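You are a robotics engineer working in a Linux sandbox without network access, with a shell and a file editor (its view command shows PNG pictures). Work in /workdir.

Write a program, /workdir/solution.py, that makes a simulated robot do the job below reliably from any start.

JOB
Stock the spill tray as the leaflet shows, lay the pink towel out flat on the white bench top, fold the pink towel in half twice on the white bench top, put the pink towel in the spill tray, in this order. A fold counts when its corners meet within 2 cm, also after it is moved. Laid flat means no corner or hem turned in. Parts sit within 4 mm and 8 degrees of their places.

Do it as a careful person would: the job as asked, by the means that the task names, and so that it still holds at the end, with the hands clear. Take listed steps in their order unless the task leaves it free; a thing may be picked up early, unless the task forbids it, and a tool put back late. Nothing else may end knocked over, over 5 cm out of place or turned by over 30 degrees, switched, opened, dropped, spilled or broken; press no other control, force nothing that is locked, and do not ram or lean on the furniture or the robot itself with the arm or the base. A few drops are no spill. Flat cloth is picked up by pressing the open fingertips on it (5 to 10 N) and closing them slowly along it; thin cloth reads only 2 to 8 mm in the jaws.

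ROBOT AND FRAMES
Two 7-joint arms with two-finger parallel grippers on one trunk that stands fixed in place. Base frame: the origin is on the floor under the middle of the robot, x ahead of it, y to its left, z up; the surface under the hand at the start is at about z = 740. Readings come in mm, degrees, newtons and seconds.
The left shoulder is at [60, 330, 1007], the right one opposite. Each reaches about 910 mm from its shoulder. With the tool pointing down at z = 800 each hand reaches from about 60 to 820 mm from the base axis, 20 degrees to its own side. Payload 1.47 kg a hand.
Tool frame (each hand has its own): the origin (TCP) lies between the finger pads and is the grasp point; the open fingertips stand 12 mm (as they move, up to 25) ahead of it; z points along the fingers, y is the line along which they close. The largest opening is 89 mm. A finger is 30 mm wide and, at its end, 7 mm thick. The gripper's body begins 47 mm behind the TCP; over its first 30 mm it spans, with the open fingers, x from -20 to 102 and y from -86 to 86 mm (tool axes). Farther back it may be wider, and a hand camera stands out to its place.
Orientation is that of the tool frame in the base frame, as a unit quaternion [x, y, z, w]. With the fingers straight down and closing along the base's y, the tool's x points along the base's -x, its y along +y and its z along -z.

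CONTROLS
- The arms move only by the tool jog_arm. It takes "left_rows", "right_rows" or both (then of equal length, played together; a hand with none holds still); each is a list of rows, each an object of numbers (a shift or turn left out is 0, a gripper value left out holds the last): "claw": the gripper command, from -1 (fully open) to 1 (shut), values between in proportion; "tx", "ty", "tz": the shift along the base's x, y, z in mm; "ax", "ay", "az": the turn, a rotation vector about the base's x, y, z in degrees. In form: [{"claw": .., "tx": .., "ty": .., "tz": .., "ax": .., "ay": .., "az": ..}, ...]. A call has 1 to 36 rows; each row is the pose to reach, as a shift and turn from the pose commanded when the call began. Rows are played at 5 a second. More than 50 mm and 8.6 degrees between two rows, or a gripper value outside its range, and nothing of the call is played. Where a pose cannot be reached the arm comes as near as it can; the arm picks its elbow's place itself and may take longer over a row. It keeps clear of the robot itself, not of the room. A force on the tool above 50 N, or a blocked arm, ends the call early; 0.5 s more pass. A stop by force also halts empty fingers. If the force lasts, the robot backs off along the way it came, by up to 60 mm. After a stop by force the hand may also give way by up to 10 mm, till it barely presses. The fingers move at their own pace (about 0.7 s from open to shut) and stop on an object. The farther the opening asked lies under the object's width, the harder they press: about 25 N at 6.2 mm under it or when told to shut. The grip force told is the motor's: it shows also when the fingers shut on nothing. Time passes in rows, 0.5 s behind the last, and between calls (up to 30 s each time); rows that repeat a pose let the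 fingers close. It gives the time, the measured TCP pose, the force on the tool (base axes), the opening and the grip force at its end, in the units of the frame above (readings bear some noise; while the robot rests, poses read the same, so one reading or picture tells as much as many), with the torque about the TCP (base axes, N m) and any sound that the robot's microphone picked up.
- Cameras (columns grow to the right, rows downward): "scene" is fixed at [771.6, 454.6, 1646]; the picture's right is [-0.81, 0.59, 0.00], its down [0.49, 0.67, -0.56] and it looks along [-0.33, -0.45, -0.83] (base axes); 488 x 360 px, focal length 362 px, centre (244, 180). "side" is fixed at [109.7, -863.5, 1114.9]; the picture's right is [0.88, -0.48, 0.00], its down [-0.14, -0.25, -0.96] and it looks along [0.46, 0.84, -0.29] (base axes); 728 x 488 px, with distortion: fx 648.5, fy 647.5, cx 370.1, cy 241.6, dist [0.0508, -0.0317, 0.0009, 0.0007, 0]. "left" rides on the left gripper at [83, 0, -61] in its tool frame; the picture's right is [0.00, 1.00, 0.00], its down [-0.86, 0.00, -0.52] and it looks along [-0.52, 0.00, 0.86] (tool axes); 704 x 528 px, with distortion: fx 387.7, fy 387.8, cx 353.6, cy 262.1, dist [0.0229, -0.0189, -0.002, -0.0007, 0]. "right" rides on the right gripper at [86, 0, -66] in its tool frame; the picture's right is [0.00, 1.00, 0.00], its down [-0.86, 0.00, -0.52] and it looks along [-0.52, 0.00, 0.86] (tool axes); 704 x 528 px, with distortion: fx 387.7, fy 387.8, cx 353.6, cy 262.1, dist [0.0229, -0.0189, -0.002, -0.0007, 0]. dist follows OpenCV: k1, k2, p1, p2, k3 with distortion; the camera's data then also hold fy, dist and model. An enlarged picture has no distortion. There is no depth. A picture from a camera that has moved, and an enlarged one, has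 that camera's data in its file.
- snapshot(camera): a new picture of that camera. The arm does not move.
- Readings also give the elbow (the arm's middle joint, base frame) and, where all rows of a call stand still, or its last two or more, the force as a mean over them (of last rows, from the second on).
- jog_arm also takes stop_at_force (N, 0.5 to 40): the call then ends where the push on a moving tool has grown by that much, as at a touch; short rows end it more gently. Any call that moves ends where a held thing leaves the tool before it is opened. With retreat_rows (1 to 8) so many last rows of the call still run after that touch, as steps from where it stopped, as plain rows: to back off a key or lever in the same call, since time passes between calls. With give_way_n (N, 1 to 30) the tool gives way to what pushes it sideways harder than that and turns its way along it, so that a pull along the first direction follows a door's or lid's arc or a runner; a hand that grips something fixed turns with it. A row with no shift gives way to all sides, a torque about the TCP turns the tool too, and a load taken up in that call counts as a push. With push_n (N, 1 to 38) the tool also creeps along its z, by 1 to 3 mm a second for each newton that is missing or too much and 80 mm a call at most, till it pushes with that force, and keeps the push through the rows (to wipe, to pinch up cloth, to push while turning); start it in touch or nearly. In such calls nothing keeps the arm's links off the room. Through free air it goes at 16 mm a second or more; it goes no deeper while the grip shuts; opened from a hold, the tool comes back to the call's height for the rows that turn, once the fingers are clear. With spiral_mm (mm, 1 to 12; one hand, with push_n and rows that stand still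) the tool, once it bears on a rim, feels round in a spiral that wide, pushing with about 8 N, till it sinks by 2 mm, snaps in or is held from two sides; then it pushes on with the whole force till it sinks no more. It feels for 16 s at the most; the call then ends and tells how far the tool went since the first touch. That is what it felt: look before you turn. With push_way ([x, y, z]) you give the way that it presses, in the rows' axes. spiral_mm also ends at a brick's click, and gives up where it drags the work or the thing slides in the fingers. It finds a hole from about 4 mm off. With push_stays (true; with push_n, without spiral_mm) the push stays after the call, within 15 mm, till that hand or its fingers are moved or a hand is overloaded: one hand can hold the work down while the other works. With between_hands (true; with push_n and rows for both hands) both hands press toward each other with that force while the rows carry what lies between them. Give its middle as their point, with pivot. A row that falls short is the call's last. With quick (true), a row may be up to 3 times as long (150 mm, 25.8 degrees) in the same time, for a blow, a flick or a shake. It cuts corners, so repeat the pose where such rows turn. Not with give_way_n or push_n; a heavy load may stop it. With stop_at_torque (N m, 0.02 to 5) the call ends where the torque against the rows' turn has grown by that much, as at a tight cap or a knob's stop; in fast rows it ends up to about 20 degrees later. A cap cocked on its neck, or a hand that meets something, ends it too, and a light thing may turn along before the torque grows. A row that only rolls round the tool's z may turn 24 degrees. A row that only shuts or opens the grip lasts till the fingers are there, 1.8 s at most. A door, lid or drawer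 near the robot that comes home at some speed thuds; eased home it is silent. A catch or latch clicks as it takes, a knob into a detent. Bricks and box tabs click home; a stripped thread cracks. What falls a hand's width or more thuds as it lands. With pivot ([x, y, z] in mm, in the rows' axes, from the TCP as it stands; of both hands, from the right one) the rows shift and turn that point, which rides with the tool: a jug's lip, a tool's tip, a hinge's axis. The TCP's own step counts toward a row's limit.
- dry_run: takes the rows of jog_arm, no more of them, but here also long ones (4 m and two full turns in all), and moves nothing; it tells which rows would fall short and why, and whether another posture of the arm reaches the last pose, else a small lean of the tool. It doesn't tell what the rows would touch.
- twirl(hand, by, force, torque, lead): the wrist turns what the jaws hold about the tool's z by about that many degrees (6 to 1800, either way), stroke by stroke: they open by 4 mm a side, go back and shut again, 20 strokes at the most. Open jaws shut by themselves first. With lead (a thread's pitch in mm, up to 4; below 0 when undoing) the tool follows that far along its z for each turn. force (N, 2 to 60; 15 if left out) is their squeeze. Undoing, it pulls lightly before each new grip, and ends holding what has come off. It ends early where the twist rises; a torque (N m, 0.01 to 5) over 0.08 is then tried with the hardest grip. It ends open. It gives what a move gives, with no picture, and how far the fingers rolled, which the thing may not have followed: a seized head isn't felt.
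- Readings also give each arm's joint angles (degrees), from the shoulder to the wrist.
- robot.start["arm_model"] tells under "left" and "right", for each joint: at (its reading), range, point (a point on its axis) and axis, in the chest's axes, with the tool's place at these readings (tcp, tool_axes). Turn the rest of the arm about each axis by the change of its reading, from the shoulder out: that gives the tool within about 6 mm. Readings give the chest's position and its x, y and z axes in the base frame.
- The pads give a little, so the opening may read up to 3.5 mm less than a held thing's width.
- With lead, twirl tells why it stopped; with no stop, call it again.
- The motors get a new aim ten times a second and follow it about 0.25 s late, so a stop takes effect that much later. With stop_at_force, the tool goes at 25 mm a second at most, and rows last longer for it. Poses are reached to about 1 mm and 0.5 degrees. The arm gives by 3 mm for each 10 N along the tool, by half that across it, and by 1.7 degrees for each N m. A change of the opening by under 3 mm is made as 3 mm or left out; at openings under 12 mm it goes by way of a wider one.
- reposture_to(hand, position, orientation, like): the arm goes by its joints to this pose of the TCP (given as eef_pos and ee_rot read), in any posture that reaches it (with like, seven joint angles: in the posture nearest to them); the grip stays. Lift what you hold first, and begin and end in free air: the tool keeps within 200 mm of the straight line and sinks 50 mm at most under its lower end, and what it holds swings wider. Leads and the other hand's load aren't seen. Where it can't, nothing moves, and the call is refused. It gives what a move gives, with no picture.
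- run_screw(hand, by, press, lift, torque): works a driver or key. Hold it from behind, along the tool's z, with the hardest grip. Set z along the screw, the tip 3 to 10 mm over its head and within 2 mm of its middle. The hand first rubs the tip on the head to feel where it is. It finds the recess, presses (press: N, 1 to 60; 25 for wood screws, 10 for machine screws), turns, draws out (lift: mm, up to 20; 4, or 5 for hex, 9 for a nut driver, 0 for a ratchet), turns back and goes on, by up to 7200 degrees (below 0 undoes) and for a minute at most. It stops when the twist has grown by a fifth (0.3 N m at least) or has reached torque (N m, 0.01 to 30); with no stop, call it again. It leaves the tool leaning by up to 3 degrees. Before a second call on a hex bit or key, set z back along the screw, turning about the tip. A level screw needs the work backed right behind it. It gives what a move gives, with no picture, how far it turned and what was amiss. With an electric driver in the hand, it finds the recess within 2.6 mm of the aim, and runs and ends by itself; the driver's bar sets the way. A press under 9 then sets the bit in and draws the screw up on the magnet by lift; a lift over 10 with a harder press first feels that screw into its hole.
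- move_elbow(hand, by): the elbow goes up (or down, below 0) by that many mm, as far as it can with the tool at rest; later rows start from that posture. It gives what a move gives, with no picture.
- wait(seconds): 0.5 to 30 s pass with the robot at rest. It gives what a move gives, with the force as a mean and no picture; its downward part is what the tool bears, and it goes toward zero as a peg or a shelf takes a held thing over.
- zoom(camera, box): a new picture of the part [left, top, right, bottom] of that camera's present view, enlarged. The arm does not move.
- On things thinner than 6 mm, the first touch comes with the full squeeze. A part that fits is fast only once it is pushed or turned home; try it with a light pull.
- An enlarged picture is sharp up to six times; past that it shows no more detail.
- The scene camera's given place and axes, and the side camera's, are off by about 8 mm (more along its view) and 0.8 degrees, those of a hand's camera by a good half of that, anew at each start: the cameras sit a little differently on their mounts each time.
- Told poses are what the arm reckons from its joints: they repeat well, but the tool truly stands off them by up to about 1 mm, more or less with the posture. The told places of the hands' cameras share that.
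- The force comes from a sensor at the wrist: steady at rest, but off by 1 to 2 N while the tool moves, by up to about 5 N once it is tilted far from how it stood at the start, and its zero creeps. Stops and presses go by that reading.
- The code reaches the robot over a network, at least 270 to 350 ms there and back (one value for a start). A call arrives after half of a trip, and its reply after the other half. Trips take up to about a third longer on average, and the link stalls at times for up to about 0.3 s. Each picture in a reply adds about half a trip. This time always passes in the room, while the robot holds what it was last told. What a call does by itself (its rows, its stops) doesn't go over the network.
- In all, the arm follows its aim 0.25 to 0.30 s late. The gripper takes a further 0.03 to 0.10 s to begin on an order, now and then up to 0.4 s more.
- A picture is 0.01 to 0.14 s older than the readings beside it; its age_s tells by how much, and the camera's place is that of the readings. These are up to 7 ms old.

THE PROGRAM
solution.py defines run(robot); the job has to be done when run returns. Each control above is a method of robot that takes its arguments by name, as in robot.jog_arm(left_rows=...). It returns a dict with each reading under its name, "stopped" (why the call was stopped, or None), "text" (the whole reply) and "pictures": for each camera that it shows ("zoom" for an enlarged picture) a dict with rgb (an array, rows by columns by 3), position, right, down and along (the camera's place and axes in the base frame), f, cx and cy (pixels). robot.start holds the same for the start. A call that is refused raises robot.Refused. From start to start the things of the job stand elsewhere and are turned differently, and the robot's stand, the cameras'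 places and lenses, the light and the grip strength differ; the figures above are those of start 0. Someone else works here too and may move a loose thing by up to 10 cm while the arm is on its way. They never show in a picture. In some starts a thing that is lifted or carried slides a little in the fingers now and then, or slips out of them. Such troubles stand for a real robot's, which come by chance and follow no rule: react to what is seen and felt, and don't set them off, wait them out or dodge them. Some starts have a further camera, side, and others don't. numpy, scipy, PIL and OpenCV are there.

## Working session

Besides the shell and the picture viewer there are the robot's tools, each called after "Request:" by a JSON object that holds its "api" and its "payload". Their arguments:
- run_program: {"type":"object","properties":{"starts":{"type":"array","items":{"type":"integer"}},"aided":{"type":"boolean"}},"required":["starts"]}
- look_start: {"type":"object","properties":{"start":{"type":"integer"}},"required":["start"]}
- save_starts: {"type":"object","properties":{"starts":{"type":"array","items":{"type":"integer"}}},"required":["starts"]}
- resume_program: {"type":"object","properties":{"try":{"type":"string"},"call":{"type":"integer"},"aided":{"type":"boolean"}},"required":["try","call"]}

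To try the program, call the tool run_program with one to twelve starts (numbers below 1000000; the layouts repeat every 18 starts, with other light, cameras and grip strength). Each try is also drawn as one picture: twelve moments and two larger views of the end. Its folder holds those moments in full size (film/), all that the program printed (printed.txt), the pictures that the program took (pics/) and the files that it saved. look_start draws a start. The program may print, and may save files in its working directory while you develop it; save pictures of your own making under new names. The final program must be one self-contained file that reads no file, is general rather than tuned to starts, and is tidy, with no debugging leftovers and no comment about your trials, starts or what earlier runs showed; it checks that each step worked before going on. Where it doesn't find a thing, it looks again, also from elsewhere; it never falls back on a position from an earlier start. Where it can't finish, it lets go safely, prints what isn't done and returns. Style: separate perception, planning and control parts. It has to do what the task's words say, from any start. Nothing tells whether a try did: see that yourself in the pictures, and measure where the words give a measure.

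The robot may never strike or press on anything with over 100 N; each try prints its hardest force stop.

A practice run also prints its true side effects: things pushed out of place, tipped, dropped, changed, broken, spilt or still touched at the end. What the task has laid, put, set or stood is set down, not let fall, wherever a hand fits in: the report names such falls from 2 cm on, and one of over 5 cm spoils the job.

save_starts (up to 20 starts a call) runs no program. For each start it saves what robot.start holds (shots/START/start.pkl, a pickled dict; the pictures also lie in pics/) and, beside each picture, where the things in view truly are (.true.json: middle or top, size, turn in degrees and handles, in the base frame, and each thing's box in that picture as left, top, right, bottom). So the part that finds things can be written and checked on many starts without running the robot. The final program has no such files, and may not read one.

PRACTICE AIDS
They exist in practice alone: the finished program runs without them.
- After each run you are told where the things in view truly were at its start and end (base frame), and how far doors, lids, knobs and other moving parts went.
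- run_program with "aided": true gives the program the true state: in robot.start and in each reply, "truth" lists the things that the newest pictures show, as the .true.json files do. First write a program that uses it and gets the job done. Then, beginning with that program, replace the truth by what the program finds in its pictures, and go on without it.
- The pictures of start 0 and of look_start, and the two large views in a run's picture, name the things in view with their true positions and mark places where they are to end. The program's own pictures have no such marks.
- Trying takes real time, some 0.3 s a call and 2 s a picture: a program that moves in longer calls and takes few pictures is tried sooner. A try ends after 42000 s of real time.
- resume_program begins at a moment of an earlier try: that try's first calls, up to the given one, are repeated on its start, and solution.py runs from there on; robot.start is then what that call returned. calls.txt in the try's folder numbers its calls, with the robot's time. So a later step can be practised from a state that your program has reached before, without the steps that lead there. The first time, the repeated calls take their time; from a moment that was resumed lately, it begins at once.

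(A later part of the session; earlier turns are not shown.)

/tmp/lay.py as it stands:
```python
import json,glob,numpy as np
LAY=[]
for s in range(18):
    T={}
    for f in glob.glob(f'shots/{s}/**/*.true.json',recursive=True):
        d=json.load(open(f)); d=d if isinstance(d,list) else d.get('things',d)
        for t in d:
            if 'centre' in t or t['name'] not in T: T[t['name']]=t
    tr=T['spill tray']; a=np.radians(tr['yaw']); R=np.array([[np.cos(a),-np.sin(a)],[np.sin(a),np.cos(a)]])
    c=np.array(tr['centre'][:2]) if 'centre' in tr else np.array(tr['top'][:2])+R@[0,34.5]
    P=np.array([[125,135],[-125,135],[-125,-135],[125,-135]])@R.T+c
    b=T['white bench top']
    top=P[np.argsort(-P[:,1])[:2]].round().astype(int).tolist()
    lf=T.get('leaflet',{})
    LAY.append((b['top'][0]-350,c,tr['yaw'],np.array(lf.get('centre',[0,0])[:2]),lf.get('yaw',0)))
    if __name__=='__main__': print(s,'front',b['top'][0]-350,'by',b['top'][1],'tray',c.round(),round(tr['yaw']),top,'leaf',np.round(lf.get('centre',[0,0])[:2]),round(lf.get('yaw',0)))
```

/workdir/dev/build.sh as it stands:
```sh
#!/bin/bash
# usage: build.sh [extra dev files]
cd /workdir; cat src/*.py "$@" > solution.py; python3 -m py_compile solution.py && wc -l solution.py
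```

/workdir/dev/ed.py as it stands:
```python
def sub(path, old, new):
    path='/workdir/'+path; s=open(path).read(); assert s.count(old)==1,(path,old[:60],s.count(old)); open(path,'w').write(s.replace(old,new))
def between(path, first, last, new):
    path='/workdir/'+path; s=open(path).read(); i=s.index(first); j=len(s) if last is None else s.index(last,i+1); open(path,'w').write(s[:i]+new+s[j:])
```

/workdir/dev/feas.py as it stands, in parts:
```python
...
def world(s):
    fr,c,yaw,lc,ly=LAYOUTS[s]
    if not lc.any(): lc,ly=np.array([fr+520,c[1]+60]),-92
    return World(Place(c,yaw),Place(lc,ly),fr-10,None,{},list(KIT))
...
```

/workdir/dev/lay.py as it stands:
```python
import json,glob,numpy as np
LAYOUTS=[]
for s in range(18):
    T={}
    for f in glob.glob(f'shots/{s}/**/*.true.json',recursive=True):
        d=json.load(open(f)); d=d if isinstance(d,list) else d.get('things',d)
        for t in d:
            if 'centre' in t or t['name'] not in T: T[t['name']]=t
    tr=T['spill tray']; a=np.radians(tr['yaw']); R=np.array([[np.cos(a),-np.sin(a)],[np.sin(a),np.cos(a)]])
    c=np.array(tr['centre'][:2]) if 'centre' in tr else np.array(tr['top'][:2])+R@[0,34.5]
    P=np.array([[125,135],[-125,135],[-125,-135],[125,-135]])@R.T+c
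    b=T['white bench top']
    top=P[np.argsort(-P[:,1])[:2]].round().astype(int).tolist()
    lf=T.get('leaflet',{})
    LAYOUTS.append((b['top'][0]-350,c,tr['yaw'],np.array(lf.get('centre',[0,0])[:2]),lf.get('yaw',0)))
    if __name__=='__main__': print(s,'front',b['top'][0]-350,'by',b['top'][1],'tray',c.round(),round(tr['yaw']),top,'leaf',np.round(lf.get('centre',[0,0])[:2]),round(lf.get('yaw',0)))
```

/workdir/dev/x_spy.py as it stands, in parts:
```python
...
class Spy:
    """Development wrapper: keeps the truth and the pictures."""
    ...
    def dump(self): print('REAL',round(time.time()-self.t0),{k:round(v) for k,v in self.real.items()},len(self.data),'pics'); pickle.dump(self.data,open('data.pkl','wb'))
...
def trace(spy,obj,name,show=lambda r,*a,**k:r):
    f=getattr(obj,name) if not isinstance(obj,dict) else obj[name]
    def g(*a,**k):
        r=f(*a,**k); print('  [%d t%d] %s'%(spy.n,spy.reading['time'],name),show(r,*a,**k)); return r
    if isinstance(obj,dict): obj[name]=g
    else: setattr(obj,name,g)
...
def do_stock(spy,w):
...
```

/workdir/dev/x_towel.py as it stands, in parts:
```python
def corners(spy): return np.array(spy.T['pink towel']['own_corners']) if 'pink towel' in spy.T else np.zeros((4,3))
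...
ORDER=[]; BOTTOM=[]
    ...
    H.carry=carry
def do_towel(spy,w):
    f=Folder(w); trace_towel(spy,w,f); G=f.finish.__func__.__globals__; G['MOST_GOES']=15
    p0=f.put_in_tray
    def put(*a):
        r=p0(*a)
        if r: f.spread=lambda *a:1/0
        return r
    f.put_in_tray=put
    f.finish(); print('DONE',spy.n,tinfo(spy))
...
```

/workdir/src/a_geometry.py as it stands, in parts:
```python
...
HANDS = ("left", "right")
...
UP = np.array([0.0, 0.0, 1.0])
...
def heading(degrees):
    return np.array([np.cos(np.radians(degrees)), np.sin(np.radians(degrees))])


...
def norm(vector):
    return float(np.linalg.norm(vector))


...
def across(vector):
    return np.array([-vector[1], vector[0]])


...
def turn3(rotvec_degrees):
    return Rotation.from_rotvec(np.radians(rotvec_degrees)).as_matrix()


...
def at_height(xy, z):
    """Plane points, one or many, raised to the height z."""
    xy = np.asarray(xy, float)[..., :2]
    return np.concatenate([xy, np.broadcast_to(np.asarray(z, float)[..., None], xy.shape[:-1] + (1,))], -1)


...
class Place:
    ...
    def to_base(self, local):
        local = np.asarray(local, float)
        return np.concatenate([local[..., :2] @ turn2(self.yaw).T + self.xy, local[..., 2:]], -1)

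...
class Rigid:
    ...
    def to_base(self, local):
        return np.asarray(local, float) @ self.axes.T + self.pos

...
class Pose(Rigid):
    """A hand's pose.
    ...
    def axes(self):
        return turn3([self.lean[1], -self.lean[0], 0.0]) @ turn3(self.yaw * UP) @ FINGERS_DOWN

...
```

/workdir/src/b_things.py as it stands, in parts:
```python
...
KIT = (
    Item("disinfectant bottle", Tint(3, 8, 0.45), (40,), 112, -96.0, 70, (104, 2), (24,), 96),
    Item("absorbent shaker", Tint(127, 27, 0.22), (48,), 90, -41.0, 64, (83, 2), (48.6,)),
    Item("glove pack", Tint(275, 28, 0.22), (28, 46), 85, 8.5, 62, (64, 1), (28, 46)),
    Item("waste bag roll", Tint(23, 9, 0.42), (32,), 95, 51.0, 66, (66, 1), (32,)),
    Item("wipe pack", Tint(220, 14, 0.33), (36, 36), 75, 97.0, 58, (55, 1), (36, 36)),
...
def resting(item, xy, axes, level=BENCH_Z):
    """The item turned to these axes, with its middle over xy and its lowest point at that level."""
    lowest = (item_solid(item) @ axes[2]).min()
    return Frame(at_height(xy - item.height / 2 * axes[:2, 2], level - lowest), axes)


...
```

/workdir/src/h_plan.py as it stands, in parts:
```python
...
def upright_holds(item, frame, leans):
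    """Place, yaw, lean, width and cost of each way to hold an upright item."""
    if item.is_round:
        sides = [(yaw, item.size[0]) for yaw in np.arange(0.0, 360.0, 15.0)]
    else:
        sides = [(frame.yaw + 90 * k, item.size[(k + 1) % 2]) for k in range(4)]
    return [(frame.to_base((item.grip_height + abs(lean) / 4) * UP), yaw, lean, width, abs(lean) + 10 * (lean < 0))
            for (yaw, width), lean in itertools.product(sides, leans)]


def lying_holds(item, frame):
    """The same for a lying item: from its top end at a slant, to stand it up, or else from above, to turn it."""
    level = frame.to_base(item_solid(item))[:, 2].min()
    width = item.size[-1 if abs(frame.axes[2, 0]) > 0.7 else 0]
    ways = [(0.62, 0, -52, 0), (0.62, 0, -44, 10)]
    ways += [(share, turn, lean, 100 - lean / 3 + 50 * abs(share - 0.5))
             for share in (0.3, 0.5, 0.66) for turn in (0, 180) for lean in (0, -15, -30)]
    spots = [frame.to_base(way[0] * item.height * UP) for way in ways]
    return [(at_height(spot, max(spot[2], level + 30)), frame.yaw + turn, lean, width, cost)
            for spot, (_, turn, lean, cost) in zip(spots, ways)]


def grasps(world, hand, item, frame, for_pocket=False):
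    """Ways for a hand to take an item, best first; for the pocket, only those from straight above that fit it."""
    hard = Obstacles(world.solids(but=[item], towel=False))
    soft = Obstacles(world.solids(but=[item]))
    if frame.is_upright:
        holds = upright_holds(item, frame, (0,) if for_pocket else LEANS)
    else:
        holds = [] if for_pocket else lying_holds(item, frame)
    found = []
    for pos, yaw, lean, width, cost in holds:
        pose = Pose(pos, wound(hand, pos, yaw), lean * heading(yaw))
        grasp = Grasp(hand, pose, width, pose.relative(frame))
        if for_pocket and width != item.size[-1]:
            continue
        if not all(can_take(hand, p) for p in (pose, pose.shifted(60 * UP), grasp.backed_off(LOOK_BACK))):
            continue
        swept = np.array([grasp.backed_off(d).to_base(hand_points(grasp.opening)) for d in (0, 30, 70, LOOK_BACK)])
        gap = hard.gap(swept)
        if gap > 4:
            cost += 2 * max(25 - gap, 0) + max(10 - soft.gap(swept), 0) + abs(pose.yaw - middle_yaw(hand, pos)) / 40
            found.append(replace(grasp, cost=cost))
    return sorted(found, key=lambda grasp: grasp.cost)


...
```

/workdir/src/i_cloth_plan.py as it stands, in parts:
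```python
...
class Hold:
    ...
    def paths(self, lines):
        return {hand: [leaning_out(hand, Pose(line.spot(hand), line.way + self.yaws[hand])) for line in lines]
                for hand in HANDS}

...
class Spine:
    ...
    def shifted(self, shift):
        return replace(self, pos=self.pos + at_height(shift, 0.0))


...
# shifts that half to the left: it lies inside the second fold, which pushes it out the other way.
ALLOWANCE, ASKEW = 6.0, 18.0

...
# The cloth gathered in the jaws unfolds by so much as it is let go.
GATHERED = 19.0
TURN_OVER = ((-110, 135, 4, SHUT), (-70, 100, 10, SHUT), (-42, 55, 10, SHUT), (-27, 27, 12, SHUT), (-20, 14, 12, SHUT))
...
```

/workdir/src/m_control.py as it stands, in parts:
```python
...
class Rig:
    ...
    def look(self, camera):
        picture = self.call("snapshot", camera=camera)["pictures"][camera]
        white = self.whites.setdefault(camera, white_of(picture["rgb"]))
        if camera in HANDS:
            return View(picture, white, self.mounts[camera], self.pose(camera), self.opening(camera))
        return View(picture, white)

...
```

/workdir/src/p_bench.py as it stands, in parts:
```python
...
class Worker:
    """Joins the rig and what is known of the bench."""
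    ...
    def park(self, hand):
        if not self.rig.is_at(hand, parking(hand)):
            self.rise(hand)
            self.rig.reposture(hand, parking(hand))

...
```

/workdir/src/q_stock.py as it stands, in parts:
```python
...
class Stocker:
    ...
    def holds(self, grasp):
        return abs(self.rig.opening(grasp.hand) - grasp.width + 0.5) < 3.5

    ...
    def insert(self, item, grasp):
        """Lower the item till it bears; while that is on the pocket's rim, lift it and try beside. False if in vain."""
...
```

```bash
cd /workdir && cat dev/t19.py | head -30; cat dev/feas.py; tail -30 runs/048_start8/log.txt | cut -c1-200 | head -12; head -22 runs/048_start8/log.txt | cut -c1-200
```

```text
"""offline: the spreading decision at each recorded observation"""
exec(open('/workdir/dev/t15.py').read().split("if __name__=='__main__':\n  for run")[0])
def decide(W,e):
    v=dview(e,e['mount']); c=spot_cloth(v); C=np.array(tdict(e['truth'])['pink towel']['own_corners']); room=Room(W); t0=time.time()
    wh=lambda p:'%d@%d'%(np.linalg.norm(C[:,:2]-p[:2],axis=1).argmin(),np.linalg.norm(C[:,:2]-p[:2],axis=1).min())
    pairs=ranked_pairs(c,[]); out=['%.2f'%c.cover,' '.join('%s:%.1f'%(wh(t.xy),t.doubt) for t in ranked_tips(c,[])[:3])]
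    if pairs:
        h=choose_hold(room,c,[]); out+=['| %.1f'%pairs[0].doubt,[wh(t.xy) for t in pairs[0].tips],'hold',h and ([wh(p.pos) for p in h.pinches.values()],h.side,round(h.line.way),round(h.line.span))]
    return out+['%.1fs'%(time.time()-t0)]
if len(sys.argv)>1:
  for run in sys.argv[1:]:
    run='runs/'+run; W=world_of(run); d=pickle.load(open(run+'/data.pkl','rb'))
    for n in re.findall(r'\[(\d+) t\d+\] observe f0',open(run+'/log.txt').read())[:22]: print(n,*decide(W,[x for x in d if int(x['tag'])<=int(n)][-1]))
else:
  for run in sorted(glob.glob('runs/027_start*'))+['runs/026_start%d'%k for k in (1,3,4,6,12)]:
    print(run[-7:],*decide(world_of(run),pickle.load(open(run+'/data.pkl','rb'))[-2]))
import os,sys; os.chdir('/workdir')
exec(open('solution.py').read().split('import pickle')[0])
__name__='x'; exec(open('dev/lay.py').read())
def synth(c,size,ang):
    R=rectangle(size)@turn2(ang).T+c; pts=np.vstack([np.linspace(R[i],R[(i+1)%4],int(norm(R[i]-R[(i+1)%4])/2),endpoint=False) for i in range(4)])
    return Cloth(pts,np.ones(len(pts),bool))
def world(s):
    fr,c,yaw,lc,ly=LAYOUTS[s]
    if not lc.any(): lc,ly=np.array([fr+520,c[1]+60]),-92
    return World(Place(c,yaw),Place(lc,ly),fr-10,None,{},list(KIT))
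for s in range(18):
    W=world(s); room=Room(W); spot=room.folding_spot; out=[]
    for dx,dy,a in ((0,0,0),(10,-12,5),(10,12,-5),(-10,-12,-5),(-10,12,5)):
        cl=synth(spot+[-81+dx,dy],(138,376),a); p=second_fold(room,cl)
        pk=synth(spot+[-81+dx,dy+94-DRAWN_NEARER],(142,192),a)
        out.append(('F' if p else '-')+('T' if into_tray(room,pk,np.array([0,-1.])) else '-'))
    flat=synth(np.array([W.front_x+165,room.hanging_spot[1]+167]),(276,376),0)
    print(s,W.front_x,spot.round(),out,first_fold(room,flat) is not None)
  [69 t126] make_room None
  [75 t136] search [-3.8  7.3  0. ] 0.0 LYING -138 | z732 tilt90
  [75 t136] make_room None
  [80 t143] search [-4.  7.  0.] 0.0 LYING -138 | z732 tilt90
  [80 t143] make_room None
  [85 t150] search [-3.8  6.9  0. ] 0.0 LYING -138 | z732 tilt90
  [85 t150] make_room None
  [90 t157] search [-3.9  7.2  0. ] 0.0 LYING -138 | z732 tilt90
  [90 t157] make_room None
  [95 t163] search [-3.9  7.1  0. ] 0.0 LYING -138 | z732 tilt90
  [95 t163] make_room None
  [100 t170] search [-3.9  7.2  0. ] 0.0 LYING -138 | z732 tilt90
  [7 t13] fit_tray 0.95
  [16 t31] fit_tray 0.96
  [22 t43] fit_tray 1.0
mounts {'left': [0.13, 0.51, -0.15, -4.84, 5.38, -6.84], 'right': [-0.13, 0.56, -0.31, -2.08, 4.81, 0.13]} tray [ 0.7 -0.4] 0.0 z740 tilt0 leaf [-6.  0.] 0.0 z740 tilt0 318.0 51.5
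   disinfectant bottle [1.9 0.6 0. ] 0.0 up | z740 tilt0
   absorbent shaker [ 0.7 -2.   0. ] 0.0 up | z740 tilt0
   glove pack [-1.5 -1.4  0.5] 14.0 up | z740 tilt0
   waste bag roll [ 1.3 -1.7  0.5] 0.0 up | z740 tilt0
   wipe pack [1.  0.1 0.5] 3.0 up | z740 tilt0
  [31 t59] measure ('left', 'disinfec', '[-0.2 -0.1  0. ] 0.0 up | z740 tilt0')
  [33 t62] measure ('left', 'disinfec', '[ 0.1 -1.   0. ] 0.0 up | z740 tilt0')
  [38 t73] take ('left', True, 'lean', 34, False)
  [39] stopped: stopped in row 6 (left hand): the held thing left the tool; the commanded pose is now the 
  [44 t81] measure ('left', 'disinfec', '[ 1.  -1.7  0. ] 0.0 LYING -149 | z732 tilt90')
  [44 t81] relay [ 1.  -1.7  0. ] 0.0 LYING -149 | z732 tilt90
  [47 t89] measure ('left', 'wipe pac', '[-0.6 -0.3  0.5] 0.1 up | z740 tilt0')
  [49 t92] measure ('left', 'wipe pac', '[-1.   0.5  0.5] 0.1 up | z740 tilt0')
  [54 t102] take ('left', True, 'lean', 0, False)
  [55] stopped: stopped in row 13 (left hand): the held thing left the tool; the commanded pose is now the
  [60 t110] measure ('left', 'wipe pac', '[0.6 0.1 0.5] 0.4 up | z740 tilt0')
  [60 t110] relay [0.6 0.1 0.5] 0.4 up | z740 tilt0
  [60 t110] make_room None
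```

```bash
cd /workdir && cat > dev/cover.py <<'EOF'
import os,sys; os.chdir('/workdir')
exec(open('dev/feas.py').read().split('for s in range(18)')[0])
W=world(int(sys.argv[1]) if len(sys.argv)>1 else 8); W.stocked=[]; print(W.leaflet,W.tray)
item=KIT[0]
def lying(xy,yaw): return resting(item,np.array(xy,float),turn3(yaw*UP)@turn3([0,90,0]))
for x in (640,700,760,820,860):
    row=[]
    for y in (0,80,200,330,450):
        s=''
        for yaw in range(0,360,30):
            f=lying((x,y),yaw); W.loose={item:f}
            g=[h[0] for h in HANDS if grasps(W,h,item,f)]
            s+='B' if len(g)==2 else g[0] if g else '.'
        row.append(s)
    print(x,*row)
EOF
time python dev/cover.py; python - <<'EOF'
import json,glob,numpy as np
P=[]
for s in range(18):
    for f in glob.glob(f'/workdir/shots/{s}/pics/*scene.true.json'):
        d=json.load(open(f)); d=d if isinstance(d,list) else d.get('things',d)
        P.append([ (t['name'][:3],int(t['centre'][0]),int(t['centre'][1])) for t in d if 'centre' in t and t['name'][:3] in('dis','abs','glo','was','wip') and t['centre'][0]>700])
        print(s,P[-1])
EOF
```

```text
Place(xy=array([ 848., -445.]), yaw=-92) Place(xy=array([ 554., -505.]), yaw=-27.0)
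640 BBBBBBBBBBBB BBBBlBBBBBlB BBBBllBBBBll llllllllllll llllllllllll
700 BBrBlBBBrBlB BBBBlBBBBBlB lBBlllBBBlll llllllllllll llllllllllll
760 BBr.lBBBr.lB BBrlllBBrlll llllllllllll lll.lllll.ll llllllllllll
820 Br..llBrr..l l...lllB..ll ll..llll..ll lll.lllll.ll lll..llll..l
860 .....l.r.... .....ll....l ll...lll...l ll...lll...l ll...lll...l
0 [('dis', 702, 285)]
1 []
2 []
3 []
4 []
5 [('glo', 758, 162), ('was', 746, -96)]
6 []
7 [('glo', 837, 176)]
8 [('dis', 822, 118)]
9 []
10 [('dis', 763, 202), ('was', 824, 286)]
11 []
12 []
13 []
14 [('dis', 738, 168)]
15 [('dis', 740, 359), ('glo', 709, 100)]
16 []
17 [('dis', 719, 172)]
real	0m7.744s
user	0m7.840s
sys	0m0.048s
```

```bash
cd /workdir && cat > /tmp/e.py <<'EOF'
import sys; sys.path.insert(0,'/workdir/dev')
from ed import *
H='src/h_plan.py'; P='src/i_cloth_plan.py'
sub(H,'''    return [(frame.to_base((item.grip_height + abs(lean) / 4) * UP), yaw, lean, width, abs(lean) + 10 * (lean < 0))
            for (yaw, width), lean in itertools.product(sides, leans)]''','''    return [(frame.to_base((item.grip_height + abs(lean) / 4) * UP), yaw, lean * heading(yaw), width,
             abs(lean) + 10 * (lean < 0)) for (yaw, width), lean in itertools.product(sides, leans)]''')
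sub(H,'''or else from above, to turn it."""''','''or else from above, to turn it;
    where the arm does not reach that far, leaning across it."""''')
sub(H,'''    return [(at_height(spot, max(spot[2], level + 30)), frame.yaw + turn, lean, width, cost)
            for spot, (_, turn, lean, cost) in zip(spots, ways)]''','''    holds = [(at_height(spot, max(spot[2], level + 30)), frame.yaw + turn, lean * heading(frame.yaw + turn), width, cost)
             for spot, (_, turn, lean, cost) in zip(spots, ways)]
    for share, yaw, way in itertools.product((0.5, 0.3), (frame.yaw, frame.yaw + 180), (50, 90, 130, -50, -90, -130)):
        spot = frame.to_base(share * item.height * UP)
        lean = 20 * heading(yaw + way) / abs(heading(way)[1])
        fingers = Pose(spot, yaw, lean).axes[:, 2]
        holds.append((spot + (level + 34 - spot[2]) / fingers[2] * fingers, yaw, lean, width, 150 + norm(lean) - share))
    return holds''')
sub(H,'lean * heading(yaw))\n        grasp =','lean)\n        grasp =')
sub(P,'6.0, 18.0','6.0, 20.0')
sub(P,'GATHERED = 19.0','GATHERED = 25.0')
EOF
python /tmp/e.py; dev/build.sh; python dev/cover.py
cat > dev/x_all.py <<'EOF'
def stats(spy,w,f):
    rig=w.rig; H=f.hands; S={}
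    def local(sp):
        c=corners(spy)[ORDER]; A=np.array([sp.way,across(sp.way)]).T; return ((c[:,:2]-sp.pos[:2])@A).round().astype(int).tolist()
    trace(spy,H,'follow_end',lambda r,cloth,sp:(r.round().tolist(),local(sp.shifted(r))[:2]))
    c0=H.carry
    def carry(paths,*a):
        if f.folds==1 and len(paths.get('right',[]))==len(TURN_OVER):
            c0({h:p[:3] for h,p in paths.items()},*a); rig.look('right'); rig.look('left'); c0({h:p[3:] for h,p in paths.items()},*a)
        else: c0(paths,*a)
    H.carry=carry
    l0=H.let_go
    def let_go(sp,*a):
        if f.folds: rig.look('right'); held=local(sp['right'])
        l0(sp,*a)
        if f.folds: rig.look('right'); print('   held',held,'laid',local(sp['right']))
    H.let_go=let_go
def run(robot):
    import sys; sys.stdout=open('log.txt','w',buffering=1)
    spy=Spy(robot); w=Worker(spy); spy.rig=w.rig
    try:
        do_stock(spy,w); print('TOWEL from',spy.n); spy.data=[]; do_towel(spy,w,stats)
        for h in HANDS: w.park(h)
    except Exception: traceback.print_exc(file=sys.stdout)
    spy.dump()
EOF
sed -i 's/^def do_towel(spy,w):/def do_towel(spy,w,more=lambda *a:0):/; s/^    p0=f.put_in_tray/    more(spy,w,f); p0=f.put_in_tray/' dev/x_towel.py; dev/build.sh dev/x_spy.py dev/x_towel.py dev/x_all.py; cat dev/sq.py
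```

```text
2454 solution.py
Place(xy=array([ 848., -445.]), yaw=-92) Place(xy=array([ 554., -505.]), yaw=-27.0)
640 BBBBBBBBBBBB BBBBBBBBBBBB BBBBBBBBBBBB llllllllllll llllllllllll
700 BBBBBBBBBBBB BBBBBBBBBBBB BBBlllBBBlll llllllllllll llllllllllll
760 BBBBBBBBBBBB BBBBlBBBBBlB llllllllllll llllllllllll llllllllllll
820 BBr.llBrr.lB lllllllBllll llllllllllll llllllllllll llllllllllll
860 .....l.r.... .....ll....l lll.llll..ll lll.lllll.ll lll.lllll.ll
2611 solution.py
"""sq.py runs : one compact line per start of the towel steps"""
import re,sys,glob
for run in [r for a in sys.argv[1:] for r in sorted(glob.glob('/workdir/runs/'+a),key=lambda r:int(r.split('start')[1]))]:
    log=open(run+'/log.txt').read(); out=[]
    for l in log[log.find('STATE'):].splitlines():
        m=re.search(r'\[(\d+) t\d+\] observe f(\d) cover (\S+).*sides \[(.*?)\] mis \[(.*?)\] dbt (\S+)',l)
        if m:
            rel=re.search(r'REL (.*)',l); c=float(m[3])
            out.append('\n   @%s f%s %s m%s %s'%(m[1],m[2],','.join(m[4].split()),','.join(m[5].split()),rel[1].replace(' ','') if rel else '') if m[2]!='0' else '@%s:%s'%(m[1],m[3][1:] if c<1 else m[3])+('(m%s d%s)'%(','.join(m[5].split()),m[6]) if c>0.93 else '')); continue
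        m=re.search(r'take( FAILED)? \{(.*?)\}',l)
        if m: out.append(('FAIL' if m[1] else '')+'['+' '.join(re.findall(r"'(\d@\d+)'",m[2]))+']'); continue
        m=re.search(r"stretch \('span', (\d+), 'side', (\S)",l)
        if m: out.append('s'+m[1]+('-' if m[2]=='-' else '+')); continue
        if 'shake_out' in l: out.append('TRAIL')
        elif 'LOST' in l: out.append('LOST'+''.join(re.findall(r"'(\w)': \(0\.",l)))
        elif 'scoop' in l and ' t' in l: out.append('scoop'+l.split('scoop')[1].split(',')[0][2:])
        elif re.search(r"press \{'\w': \(0\.",l): out.append('miss')
        elif re.search('Error|Trouble|Refused|DONE',l) and not l.startswith('  '): out.append(l[:60] if 'DONE' not in l else 'DONE')
    print(run.split('start')[1]+':',*out)
```

Request:
{"api": "run_program", "payload": {"starts": [12,13,14,15,16,17,18,19,20,21,23,8], "aided": true}}

```text
start 12: the program ran to its end; ended at 1170 s after 493 calls; force stops 0; side effects: none; picture: runs/070_start12/film.png
truly, at the start (base frame, mm): spill tray middle [457.0, -449.0, 756.0], turned -4.0 degrees; disinfectant bottle middle [473.0, 359.0, 796.0], turned -40.0 degrees; absorbent shaker middle [567.0, 18.0, 785.0], turned -109.0 degrees; glove pack middle [610.0, 305.0, 782.0], turned 158.0 degrees; waste bag roll middle [338.0, 252.0, 787.0], turned -167.0 degrees; wipe pack middle [596.0, 129.0, 777.0], turned 128.0 degrees; pink towel middle [391.0, 61.0, 760.0], its own corners [[408.0, 85.0, 743.0], [495.0, -24.0, 743.0], [322.0, -46.0, 743.0], [365.0, 104.0, 793.0]], 33% lying open; white bench top top [578.0, -80.0, 740.0], turned -90.0 degrees; spill tray top [455.0, -484.0, 744.0], turned -4.0 degrees; leaflet middle [754.0, -289.0, 873.0],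 turned -99.0 degrees
truly, at the end (base frame, mm): spill tray middle [457.0, -449.0, 756.0], turned -4.0 degrees; disinfectant bottle middle [369.0, -344.0, 800.0], turned -75.0 degrees; absorbent shaker middle [425.0, -348.0, 789.0], turned -158.0 degrees; glove pack middle [472.0, -352.0, 786.0], turned 176.0 degrees; waste bag roll middle [515.0, -355.0, 791.0], turned 114.0 degrees; wipe pack middle [560.0, -358.0, 781.0], turned 85.0 degrees; pink towel middle [442.0, 262.0, 755.0], its own corners [[467.0, 73.0, 743.0], [479.0, 220.0, 791.0], [395.0, 322.0, 759.0], [469.0, 222.0, 742.0]], 33% lying open; white bench top top [578.0, -80.0, 740.0], turned -90.0 degrees; spill tray top [455.0, -484.0, 744.0], turned -4.0 degrees

start 13: the program ran to its end; ended at 1144 s after 490 calls; force stops 0; side effects: none; picture: runs/070_start13/film.png
truly, at the start (base frame, mm): spill tray middle [446.0, -359.0, 756.0], turned -130.0 degrees; disinfectant bottle middle [592.0, 127.0, 796.0], turned 109.0 degrees; absorbent shaker middle [351.0, 292.0, 785.0], turned -172.0 degrees; glove pack middle [300.0, 142.0, 782.0], turned -68.0 degrees; waste bag roll middle [553.0, -38.0, 787.0], turned -175.0 degrees; wipe pack middle [468.0, 178.0, 777.0], turned -111.0 degrees; pink towel middle [449.0, 3.0, 758.0], its own corners [[464.0, 27.0, 743.0], [524.0, -104.0, 743.0], [376.0, -128.0, 744.0], [425.0, 167.0, 743.0]], 39% lying open; white bench top top [578.0, -130.0, 740.0], turned -90.0 degrees; spill tray top [419.0, -337.0, 744.0], turned -130.0 degrees; leaflet middle [758.0, -350.0, 873.0], turned -90.0 degrees
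truly, at the end (base frame, mm): spill tray middle [446.0, -359.0, 756.0], turned -130.0 degrees; disinfectant bottle middle [582.0, -350.0, 800.0], turned -51.0 degrees; absorbent shaker middle [548.0, -391.0, 789.0], turned -17.0 degrees; glove pack middle [516.0, -429.0, 786.0], turned 50.0 degrees; waste bag roll middle [488.0, -462.0, 791.0], turned 69.0 degrees; wipe pack middle [458.0, -497.0, 781.0], turned 50.0 degrees; pink towel middle [429.0, 205.0, 756.0], its own corners [[414.0, 161.0, 742.0], [389.0, 369.0, 743.0], [392.0, 396.0, 757.0], [408.0, 186.0, 743.0]], 31% lying open; white bench top top [578.0, -130.0, 740.0], turned -90.0 degrees; spill tray top [419.0, -337.0, 744.0], turned -130.0 degrees

start 14: the program ran to its end; ended at 1272 s after 537 calls; force stops 0; side effects: none; picture: runs/070_start14/film.png
truly, at the start (base frame, mm): spill tray middle [505.0, -258.0, 756.0], turned -137.0 degrees; disinfectant bottle middle [738.0, 168.0, 796.0], turned 45.0 degrees; absorbent shaker middle [656.0, 280.0, 785.0], turned -133.0 degrees; glove pack middle [563.0, 265.0, 782.0], turned -66.0 degrees; waste bag roll middle [554.0, 115.0, 787.0], turned 132.0 degrees; wipe pack middle [584.0, -6.0, 777.0], turned 27.0 degrees; pink towel middle [417.0, 122.0, 761.0], its own corners [[442.0, 144.0, 743.0], [466.0, 2.0, 743.0], [324.0, 16.0, 743.0], [449.0, 182.0, 783.0]], 32% lying open; white bench top top [628.0, 20.0, 740.0], turned -90.0 degrees; spill tray top [482.0, -233.0, 744.0], turned -137.0 degrees
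truly, at the end (base frame, mm): spill tray middle [505.0, -258.0, 756.0], turned -137.0 degrees; disinfectant bottle middle [643.0, -266.0, 800.0], turned -33.0 degrees; absorbent shaker middle [602.0, -302.0, 789.0], turned 45.0 degrees; glove pack middle [566.0, -336.0, 786.0], turned 43.0 degrees; waste bag roll middle [535.0, -365.0, 791.0], turned -50.0 degrees; wipe pack middle [501.0, -397.0, 781.0], turned -137.0 degrees; pink towel middle [439.0, 241.0, 750.0], its own corners [[444.0, 57.0, 751.0], [494.0, 332.0, 746.0], [420.0, 260.0, 753.0], [423.0, 57.0, 748.0]], 46% lying open; white bench top top [628.0, 20.0, 740.0], turned -90.0 degrees; spill tray top [482.0, -233.0, 744.0], turned -137.0 degrees

start 15: the program ran to its end; ended at 1299 s after 580 calls; force stops 0; side effects: none; picture: runs/070_start15/film.png
truly, at the start (base frame, mm): spill tray middle [538.0, -334.0, 756.0], turned -130.0 degrees; disinfectant bottle middle [740.0, 359.0, 796.0], turned 106.0 degrees; absorbent shaker middle [540.0, 405.0, 785.0], turned -6.0 degrees; glove pack middle [709.0, 100.0, 782.0], turned 134.0 degrees; waste bag roll middle [598.0, 318.0, 787.0], turned 146.0 degrees; wipe pack middle [408.0, 303.0, 777.0], turned -12.0 degrees; pink towel middle [490.0, 32.0, 761.0], its own corners [[502.0, 70.0, 743.0], [590.0, -48.0, 743.0], [444.0, -83.0, 743.0], [509.0, 66.0, 805.0]], 28% lying open; white bench top top [678.0, -30.0, 740.0], turned -90.0 degrees; spill tray top [511.0, -312.0, 744.0], turned -130.0 degrees
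truly, at the end (base frame, mm): spill tray middle [538.0, -334.0, 756.0], turned -130.0 degrees; disinfectant bottle middle [676.0, -325.0, 800.0], turned -84.0 degrees; absorbent shaker middle [640.0, -364.0, 789.0], turned 164.0 degrees; glove pack middle [609.0, -403.0, 786.0], turned 50.0 degrees; waste bag roll middle [581.0, -435.0, 791.0], turned -44.0 degrees; wipe pack middle [552.0, -472.0, 781.0], turned 140.0 degrees; pink towel middle [475.0, 165.0, 752.0], its own corners [[530.0, 248.0, 743.0], [408.0, -36.0, 743.0], [475.0, 128.0, 743.0], [469.0, 385.0, 757.0]], 49% lying open; white bench top top [678.0, -30.0, 740.0], turned -90.0 degrees; spill tray top [511.0, -312.0, 744.0], turned -130.0 degrees

start 16: the program ran to its end; ended at 1116 s after 483 calls; force stops 0; side effects: none; picture: runs/070_start16/film.png
truly, at the start (base frame, mm): spill tray middle [452.0, -265.0, 756.0], turned -165.0 degrees; disinfectant bottle middle [445.0, 347.0, 796.0], turned -126.0 degrees; absorbent shaker middle [334.0, 213.0, 785.0], turned -38.0 degrees; glove pack middle [512.0, 107.0, 782.0], turned -18.0 degrees; waste bag roll middle [591.0, 297.0, 787.0], turned 66.0 degrees; wipe pack middle [630.0, 409.0, 777.0], turned 57.0 degrees; pink towel middle [329.0, 55.0, 761.0], its own corners [[349.0, 77.0, 743.0], [401.0, -48.0, 743.0], [264.0, -56.0, 743.0], [294.0, 205.0, 786.0]], 34% lying open; white bench top top [578.0, -80.0, 740.0], turned -90.0 degrees; spill tray top [443.0, -232.0, 744.0], turned -165.0 degrees; leaflet middle [768.0, -246.0, 873.0], turned -98.0 degrees
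truly, at the end (base frame, mm): spill tray middle [452.0, -265.0, 756.0], turned -165.0 degrees; disinfectant bottle middle [571.0, -335.0, 800.0], turned -168.0 degrees; absorbent shaker middle [517.0, -351.0, 789.0], turned -100.0 degrees; glove pack middle [470.0, -363.0, 786.0], turned 15.0 degrees; waste bag roll middle [428.0, -374.0, 791.0], turned 22.0 degrees; wipe pack middle [385.0, -386.0, 781.0], turned 15.0 degrees; pink towel middle [450.0, -233.0, 756.0], its own corners [[522.0, -148.0, 763.0], [536.0, -149.0, 757.0], [534.0, -152.0, 748.0], [502.0, -148.0, 770.0]], 27% lying open; white bench top top [578.0, -80.0, 740.0], turned -90.0 degrees; spill tray top [443.0, -232.0, 744.0], turned -165.0 degrees

start 17: the program ran to its end; ended at 1147 s after 512 calls; force stops 0; side effects: none; picture: runs/070_start17/film.png
truly, at the start (base frame, mm): spill tray middle [438.0, -263.0, 756.0], turned -85.0 degrees; disinfectant bottle middle [719.0, 172.0, 796.0], turned 117.0 degrees; absorbent shaker middle [451.0, 370.0, 785.0], turned 145.0 degrees; glove pack middle [488.0, 143.0, 782.0], turned -14.0 degrees; waste bag roll middle [466.0, 234.0, 787.0], turned -75.0 degrees; wipe pack middle [340.0, 345.0, 777.0], turned -148.0 degrees; pink towel middle [379.0, 37.0, 760.0], its own corners [[403.0, 72.0, 743.0], [453.0, -55.0, 743.0], [284.0, -71.0, 743.0], [380.0, 94.0, 794.0]], 30% lying open; white bench top top [578.0, -80.0, 740.0], turned -90.0 degrees; spill tray top [404.0, -267.0, 744.0], turned -85.0 degrees; leaflet middle [728.0, -194.0, 873.0], turned -97.0 degrees
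truly, at the end (base frame, mm): spill tray middle [438.0, -263.0, 756.0], turned -85.0 degrees; disinfectant bottle middle [527.0, -159.0, 800.0], turned -28.0 degrees; absorbent shaker middle [533.0, -213.0, 789.0], turned -15.0 degrees; glove pack middle [536.0, -262.0, 786.0], turned -85.0 degrees; waste bag roll middle [541.0, -303.0, 791.0], turned 156.0 degrees; wipe pack middle [545.0, -350.0, 781.0], turned 95.0 degrees; pink towel middle [398.0, -254.0, 756.0], its own corners [[318.0, -172.0, 747.0], [334.0, -187.0, 774.0], [329.0, -170.0, 762.0], [319.0, -160.0, 751.0]], 27% lying open; white bench top top [578.0, -80.0, 740.0], turned -90.0 degrees; spill tray top [404.0, -267.0, 744.0], turned -85.0 degrees; leaflet middle [728.0, -194.0, 873.0], turned -97.0 degrees

start 18: the program ran to its end; ended at 1306 s after 573 calls; force stops 0; side effects: none; picture: runs/070_start18/film.png
truly, at the start (base frame, mm): spill tray middle [490.0, -303.0, 756.0], turned -81.0 degrees; disinfectant bottle middle [702.0, 285.0, 796.0], turned -88.0 degrees; absorbent shaker middle [304.0, 374.0, 785.0], turned -3.0 degrees; glove pack middle [615.0, 338.0, 782.0], turned 157.0 degrees; waste bag roll middle [610.0, 0.0, 787.0], turned -9.0 degrees; wipe pack middle [514.0, 270.0, 777.0], turned 22.0 degrees; pink towel middle [468.0, 81.0, 760.0], its own corners [[483.0, 97.0, 743.0], [551.0, -11.0, 743.0], [387.0, -33.0, 743.0], [435.0, 246.0, 743.0]], 34% lying open; white bench top top [628.0, -30.0, 740.0], turned -90.0 degrees; spill tray top [456.0, -308.0, 744.0], turned -81.0 degrees; leaflet middle [799.0, -242.0, 873.0], turned -96.0 degrees
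truly, at the end (base frame, mm): spill tray middle [490.0, -303.0, 756.0], turned -81.0 degrees; disinfectant bottle middle [572.0, -193.0, 800.0], turned 117.0 degrees; absorbent shaker middle [580.0, -246.0, 789.0], turned -159.0 degrees; glove pack middle [588.0, -295.0, 786.0], turned -81.0 degrees; waste bag roll middle [595.0, -337.0, 791.0], turned -135.0 degrees; wipe pack middle [604.0, -384.0, 781.0], turned -171.0 degrees; pink towel middle [354.0, 165.0, 746.0], its own corners [[309.0, -67.0, 743.0], [474.0, 209.0, 743.0], [292.0, 405.0, 751.0], [513.0, 104.0, 743.0]], 60% lying open; white bench top top [628.0, -30.0, 740.0], turned -90.0 degrees; spill tray top [456.0, -308.0, 744.0], turned -81.0 degrees

start 19: the program ran to its end; ended at 672 s after 318 calls; force stops 0; side effects: none; picture: runs/070_start19/film.png
truly, at the start (base frame, mm): spill tray middle [484.0, -271.0, 756.0], turned 16.0 degrees; disinfectant bottle middle [358.0, 153.0, 796.0], turned -14.0 degrees; absorbent shaker middle [449.0, 480.0, 785.0], turned -115.0 degrees; glove pack middle [440.0, 267.0, 782.0], turned 145.0 degrees; waste bag roll middle [531.0, 184.0, 787.0], turned 37.0 degrees; wipe pack middle [663.0, 102.0, 777.0], turned -154.0 degrees; pink towel middle [420.0, -36.0, 759.0], its own corners [[440.0, -5.0, 743.0], [484.0, -128.0, 743.0], [335.0, -146.0, 743.0], [368.0, 123.0, 743.0]], 35% lying open; white bench top top [628.0, -80.0, 740.0], turned -90.0 degrees; spill tray top [494.0, -304.0, 744.0], turned 16.0 degrees; leaflet middle [862.0, -176.0, 873.0], turned -88.0 degrees
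truly, at the end (base frame, mm): spill tray middle [484.0, -271.0, 756.0], turned 16.0 degrees; disinfectant bottle middle [366.0, -203.0, 800.0], turned -87.0 degrees; absorbent shaker middle [419.0, -187.0, 789.0], turned -130.0 degrees; glove pack middle [465.0, -174.0, 786.0], turned 16.0 degrees; waste bag roll middle [505.0, -163.0, 791.0], turned -7.0 degrees; wipe pack middle [551.0, -149.0, 781.0], turned -164.0 degrees; pink towel middle [504.0, -302.0, 756.0], its own corners [[569.0, -207.0, 747.0], [564.0, -225.0, 774.0], [571.0, -218.0, 759.0], [587.0, -212.0, 753.0]], 27% lying open; white bench top top [628.0, -80.0, 740.0], turned -90.0 degrees; spill tray top [494.0, -304.0, 744.0], turned 16.0 degrees

start 20: the program ran to its end; ended at 1113 s after 493 calls; force stops 0; side effects: spill towel is still touched; picture: runs/070_start20/film.png
truly, at the start (base frame, mm): spill tray middle [429.0, -270.0, 756.0], turned 54.0 degrees; disinfectant bottle middle [503.0, 354.0, 796.0], turned -141.0 degrees; absorbent shaker middle [464.0, 249.0, 785.0], turned 12.0 degrees; glove pack middle [371.0, 421.0, 782.0], turned -113.0 degrees; waste bag roll middle [417.0, 346.0, 787.0], turned -64.0 degrees; wipe pack middle [677.0, 159.0, 777.0], turned -98.0 degrees; pink towel middle [420.0, 26.0, 761.0], its own corners [[448.0, 39.0, 743.0], [465.0, -98.0, 743.0], [296.0, -46.0, 743.0], [453.0, 50.0, 806.0]], 30% lying open; white bench top top [578.0, -80.0, 740.0], turned -90.0 degrees; spill tray top [457.0, -290.0, 744.0], turned 54.0 degrees; leaflet middle [740.0, -155.0, 873.0], turned -89.0 degrees
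truly, at the end (base frame, mm): spill tray middle [429.0, -270.0, 756.0], turned 54.0 degrees; disinfectant bottle middle [292.0, -290.0, 800.0], turned -161.0 degrees; absorbent shaker middle [326.0, -246.0, 789.0], turned -9.0 degrees; glove pack middle [354.0, -207.0, 786.0], turned 54.0 degrees; waste bag roll middle [380.0, -172.0, 791.0], turned -85.0 degrees; wipe pack middle [407.0, -136.0, 781.0], turned -126.0 degrees; pink towel middle [439.0, 179.0, 747.0], its own corners [[626.0, 128.0, 749.0], [254.0, 115.0, 762.0], [251.0, 118.0, 743.0], [628.0, 115.0, 747.0]], 48% lying open; white bench top top [578.0, -80.0, 740.0], turned -90.0 degrees; spill tray top [457.0, -290.0, 744.0], turned 54.0 degrees; reagent jar middle [848.0, 530.0, 791.0], turned -75.0 degrees; leaflet middle [740.0, -155.0, 873.0], turned -89.0 degrees

start 21: the program ran to its end; ended at 1156 s after 516 calls; force stops 0; side effects: none; picture: runs/070_start21/film.png
truly, at the start (base frame, mm): spill tray middle [477.0, -353.0, 756.0], turned -91.0 degrees; disinfectant bottle middle [304.0, 134.0, 796.0], turned -58.0 degrees; absorbent shaker middle [432.0, 260.0, 785.0], turned -72.0 degrees; glove pack middle [598.0, 238.0, 782.0], turned -166.0 degrees; waste bag roll middle [513.0, 22.0, 787.0], turned 0.0 degrees; wipe pack middle [591.0, -93.0, 777.0], turned -55.0 degrees; pink towel middle [350.0, -32.0, 760.0], its own corners [[371.0, -8.0, 743.0], [414.0, -140.0, 743.0], [258.0, -130.0, 746.0], [331.0, 135.0, 761.0]], 34% lying open; white bench top top [578.0, -130.0, 740.0], turned -90.0 degrees; spill tray top [442.0, -353.0, 744.0], turned -91.0 degrees
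truly, at the end (base frame, mm): spill tray middle [477.0, -353.0, 756.0], turned -91.0 degrees; disinfectant bottle middle [576.0, -257.0, 800.0], turned 91.0 degrees; absorbent shaker middle [577.0, -313.0, 789.0], turned 137.0 degrees; glove pack middle [576.0, -362.0, 786.0], turned 89.0 degrees; waste bag roll middle [575.0, -404.0, 791.0], turned -136.0 degrees; wipe pack middle [575.0, -450.0, 781.0], turned 179.0 degrees; pink towel middle [428.0, 222.0, 750.0], its own corners [[402.0, 429.0, 753.0], [507.0, 92.0, 743.0], [422.0, 95.0, 743.0], [416.0, 198.0, 754.0]], 41% lying open; white bench top top [578.0, -130.0, 740.0], turned -90.0 degrees; spill tray top [442.0, -353.0, 744.0], turned -91.0 degrees

start 23: the program ran to its end; ended at 1145 s after 503 calls; force stops 0; side effects: none; picture: runs/070_start23/film.png
truly, at the start (base frame, mm): spill tray middle [544.0, -403.0, 756.0], turned 38.0 degrees; disinfectant bottle middle [695.0, 284.0, 796.0], turned -37.0 degrees; absorbent shaker middle [441.0, 190.0, 785.0], turned 105.0 degrees; glove pack middle [758.0, 162.0, 782.0], turned -99.0 degrees; waste bag roll middle [746.0, -96.0, 787.0], turned 18.0 degrees; wipe pack middle [499.0, -160.0, 777.0], turned 79.0 degrees; pink towel middle [468.0, 37.0, 761.0], its own corners [[481.0, 65.0, 743.0], [559.0, -49.0, 743.0], [397.0, -85.0, 743.0], [471.0, 85.0, 805.0]], 29% lying open; white bench top top [678.0, -130.0, 740.0], turned -90.0 degrees; spill tray top [565.0, -430.0, 744.0], turned 38.0 degrees
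truly, at the end (base frame, mm): spill tray middle [544.0, -403.0, 756.0], turned 38.0 degrees; disinfectant bottle middle [407.0, -384.0, 800.0], turned -29.0 degrees; absorbent shaker middle [450.0, -351.0, 789.0], turned 52.0 degrees; glove pack middle [489.0, -320.0, 786.0], turned -142.0 degrees; waste bag roll middle [523.0, -294.0, 791.0], turned 26.0 degrees; wipe pack middle [560.0, -266.0, 781.0], turned 38.0 degrees; pink towel middle [416.0, 140.0, 752.0], its own corners [[373.0, 235.0, 756.0], [362.0, 245.0, 749.0], [348.0, 229.0, 744.0], [376.0, 230.0, 769.0]], 28% lying open; white bench top top [678.0, -130.0, 740.0], turned -90.0 degrees; spill tray top [565.0, -430.0, 744.0], turned 38.0 degrees

start 8: the program ran to its end; ended at 659 s after 300 calls; force stops 0; side effects: none; picture: runs/070_start8/film.png
truly, at the start (base frame, mm): spill tray middle [554.0, -505.0, 756.0], turned -27.0 degrees; disinfectant bottle middle [822.0, 118.0, 796.0], turned 69.0 degrees; absorbent shaker middle [655.0, 259.0, 785.0], turned 141.0 degrees; glove pack middle [398.0, 232.0, 782.0], turned 106.0 degrees; waste bag roll middle [607.0, 342.0, 787.0], turned 57.0 degrees; wipe pack middle [687.0, 168.0, 777.0], turned 147.0 degrees; pink towel middle [465.0, -22.0, 759.0], its own corners [[483.0, -9.0, 743.0], [546.0, -127.0, 743.0], [380.0, -135.0, 743.0], [472.0, 124.0, 743.0]], 36% lying open; white bench top top [678.0, -130.0, 740.0], turned -90.0 degrees; spill tray top [538.0, -536.0, 744.0], turned -27.0 degrees
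truly, at the end (base frame, mm): spill tray middle [554.0, -505.0, 756.0], turned -27.0 degrees; disinfectant bottle middle [513.0, -373.0, 800.0], turned -18.0 degrees; absorbent shaker middle [564.0, -400.0, 789.0], turned 79.0 degrees; glove pack middle [607.0, -420.0, 786.0], turned -27.0 degrees; waste bag roll middle [644.0, -441.0, 791.0], turned -33.0 degrees; wipe pack middle [685.0, -461.0, 781.0], turned 63.0 degrees; pink towel middle [527.0, -534.0, 756.0], its own corners [[416.0, -556.0, 747.0], [432.0, -550.0, 774.0], [417.0, -544.0, 764.0], [408.0, -552.0, 754.0]], 27% lying open; white bench top top [678.0, -130.0, 740.0], turned -90.0 degrees; spill tray top [538.0, -536.0, 744.0], turned -27.0 degrees
```

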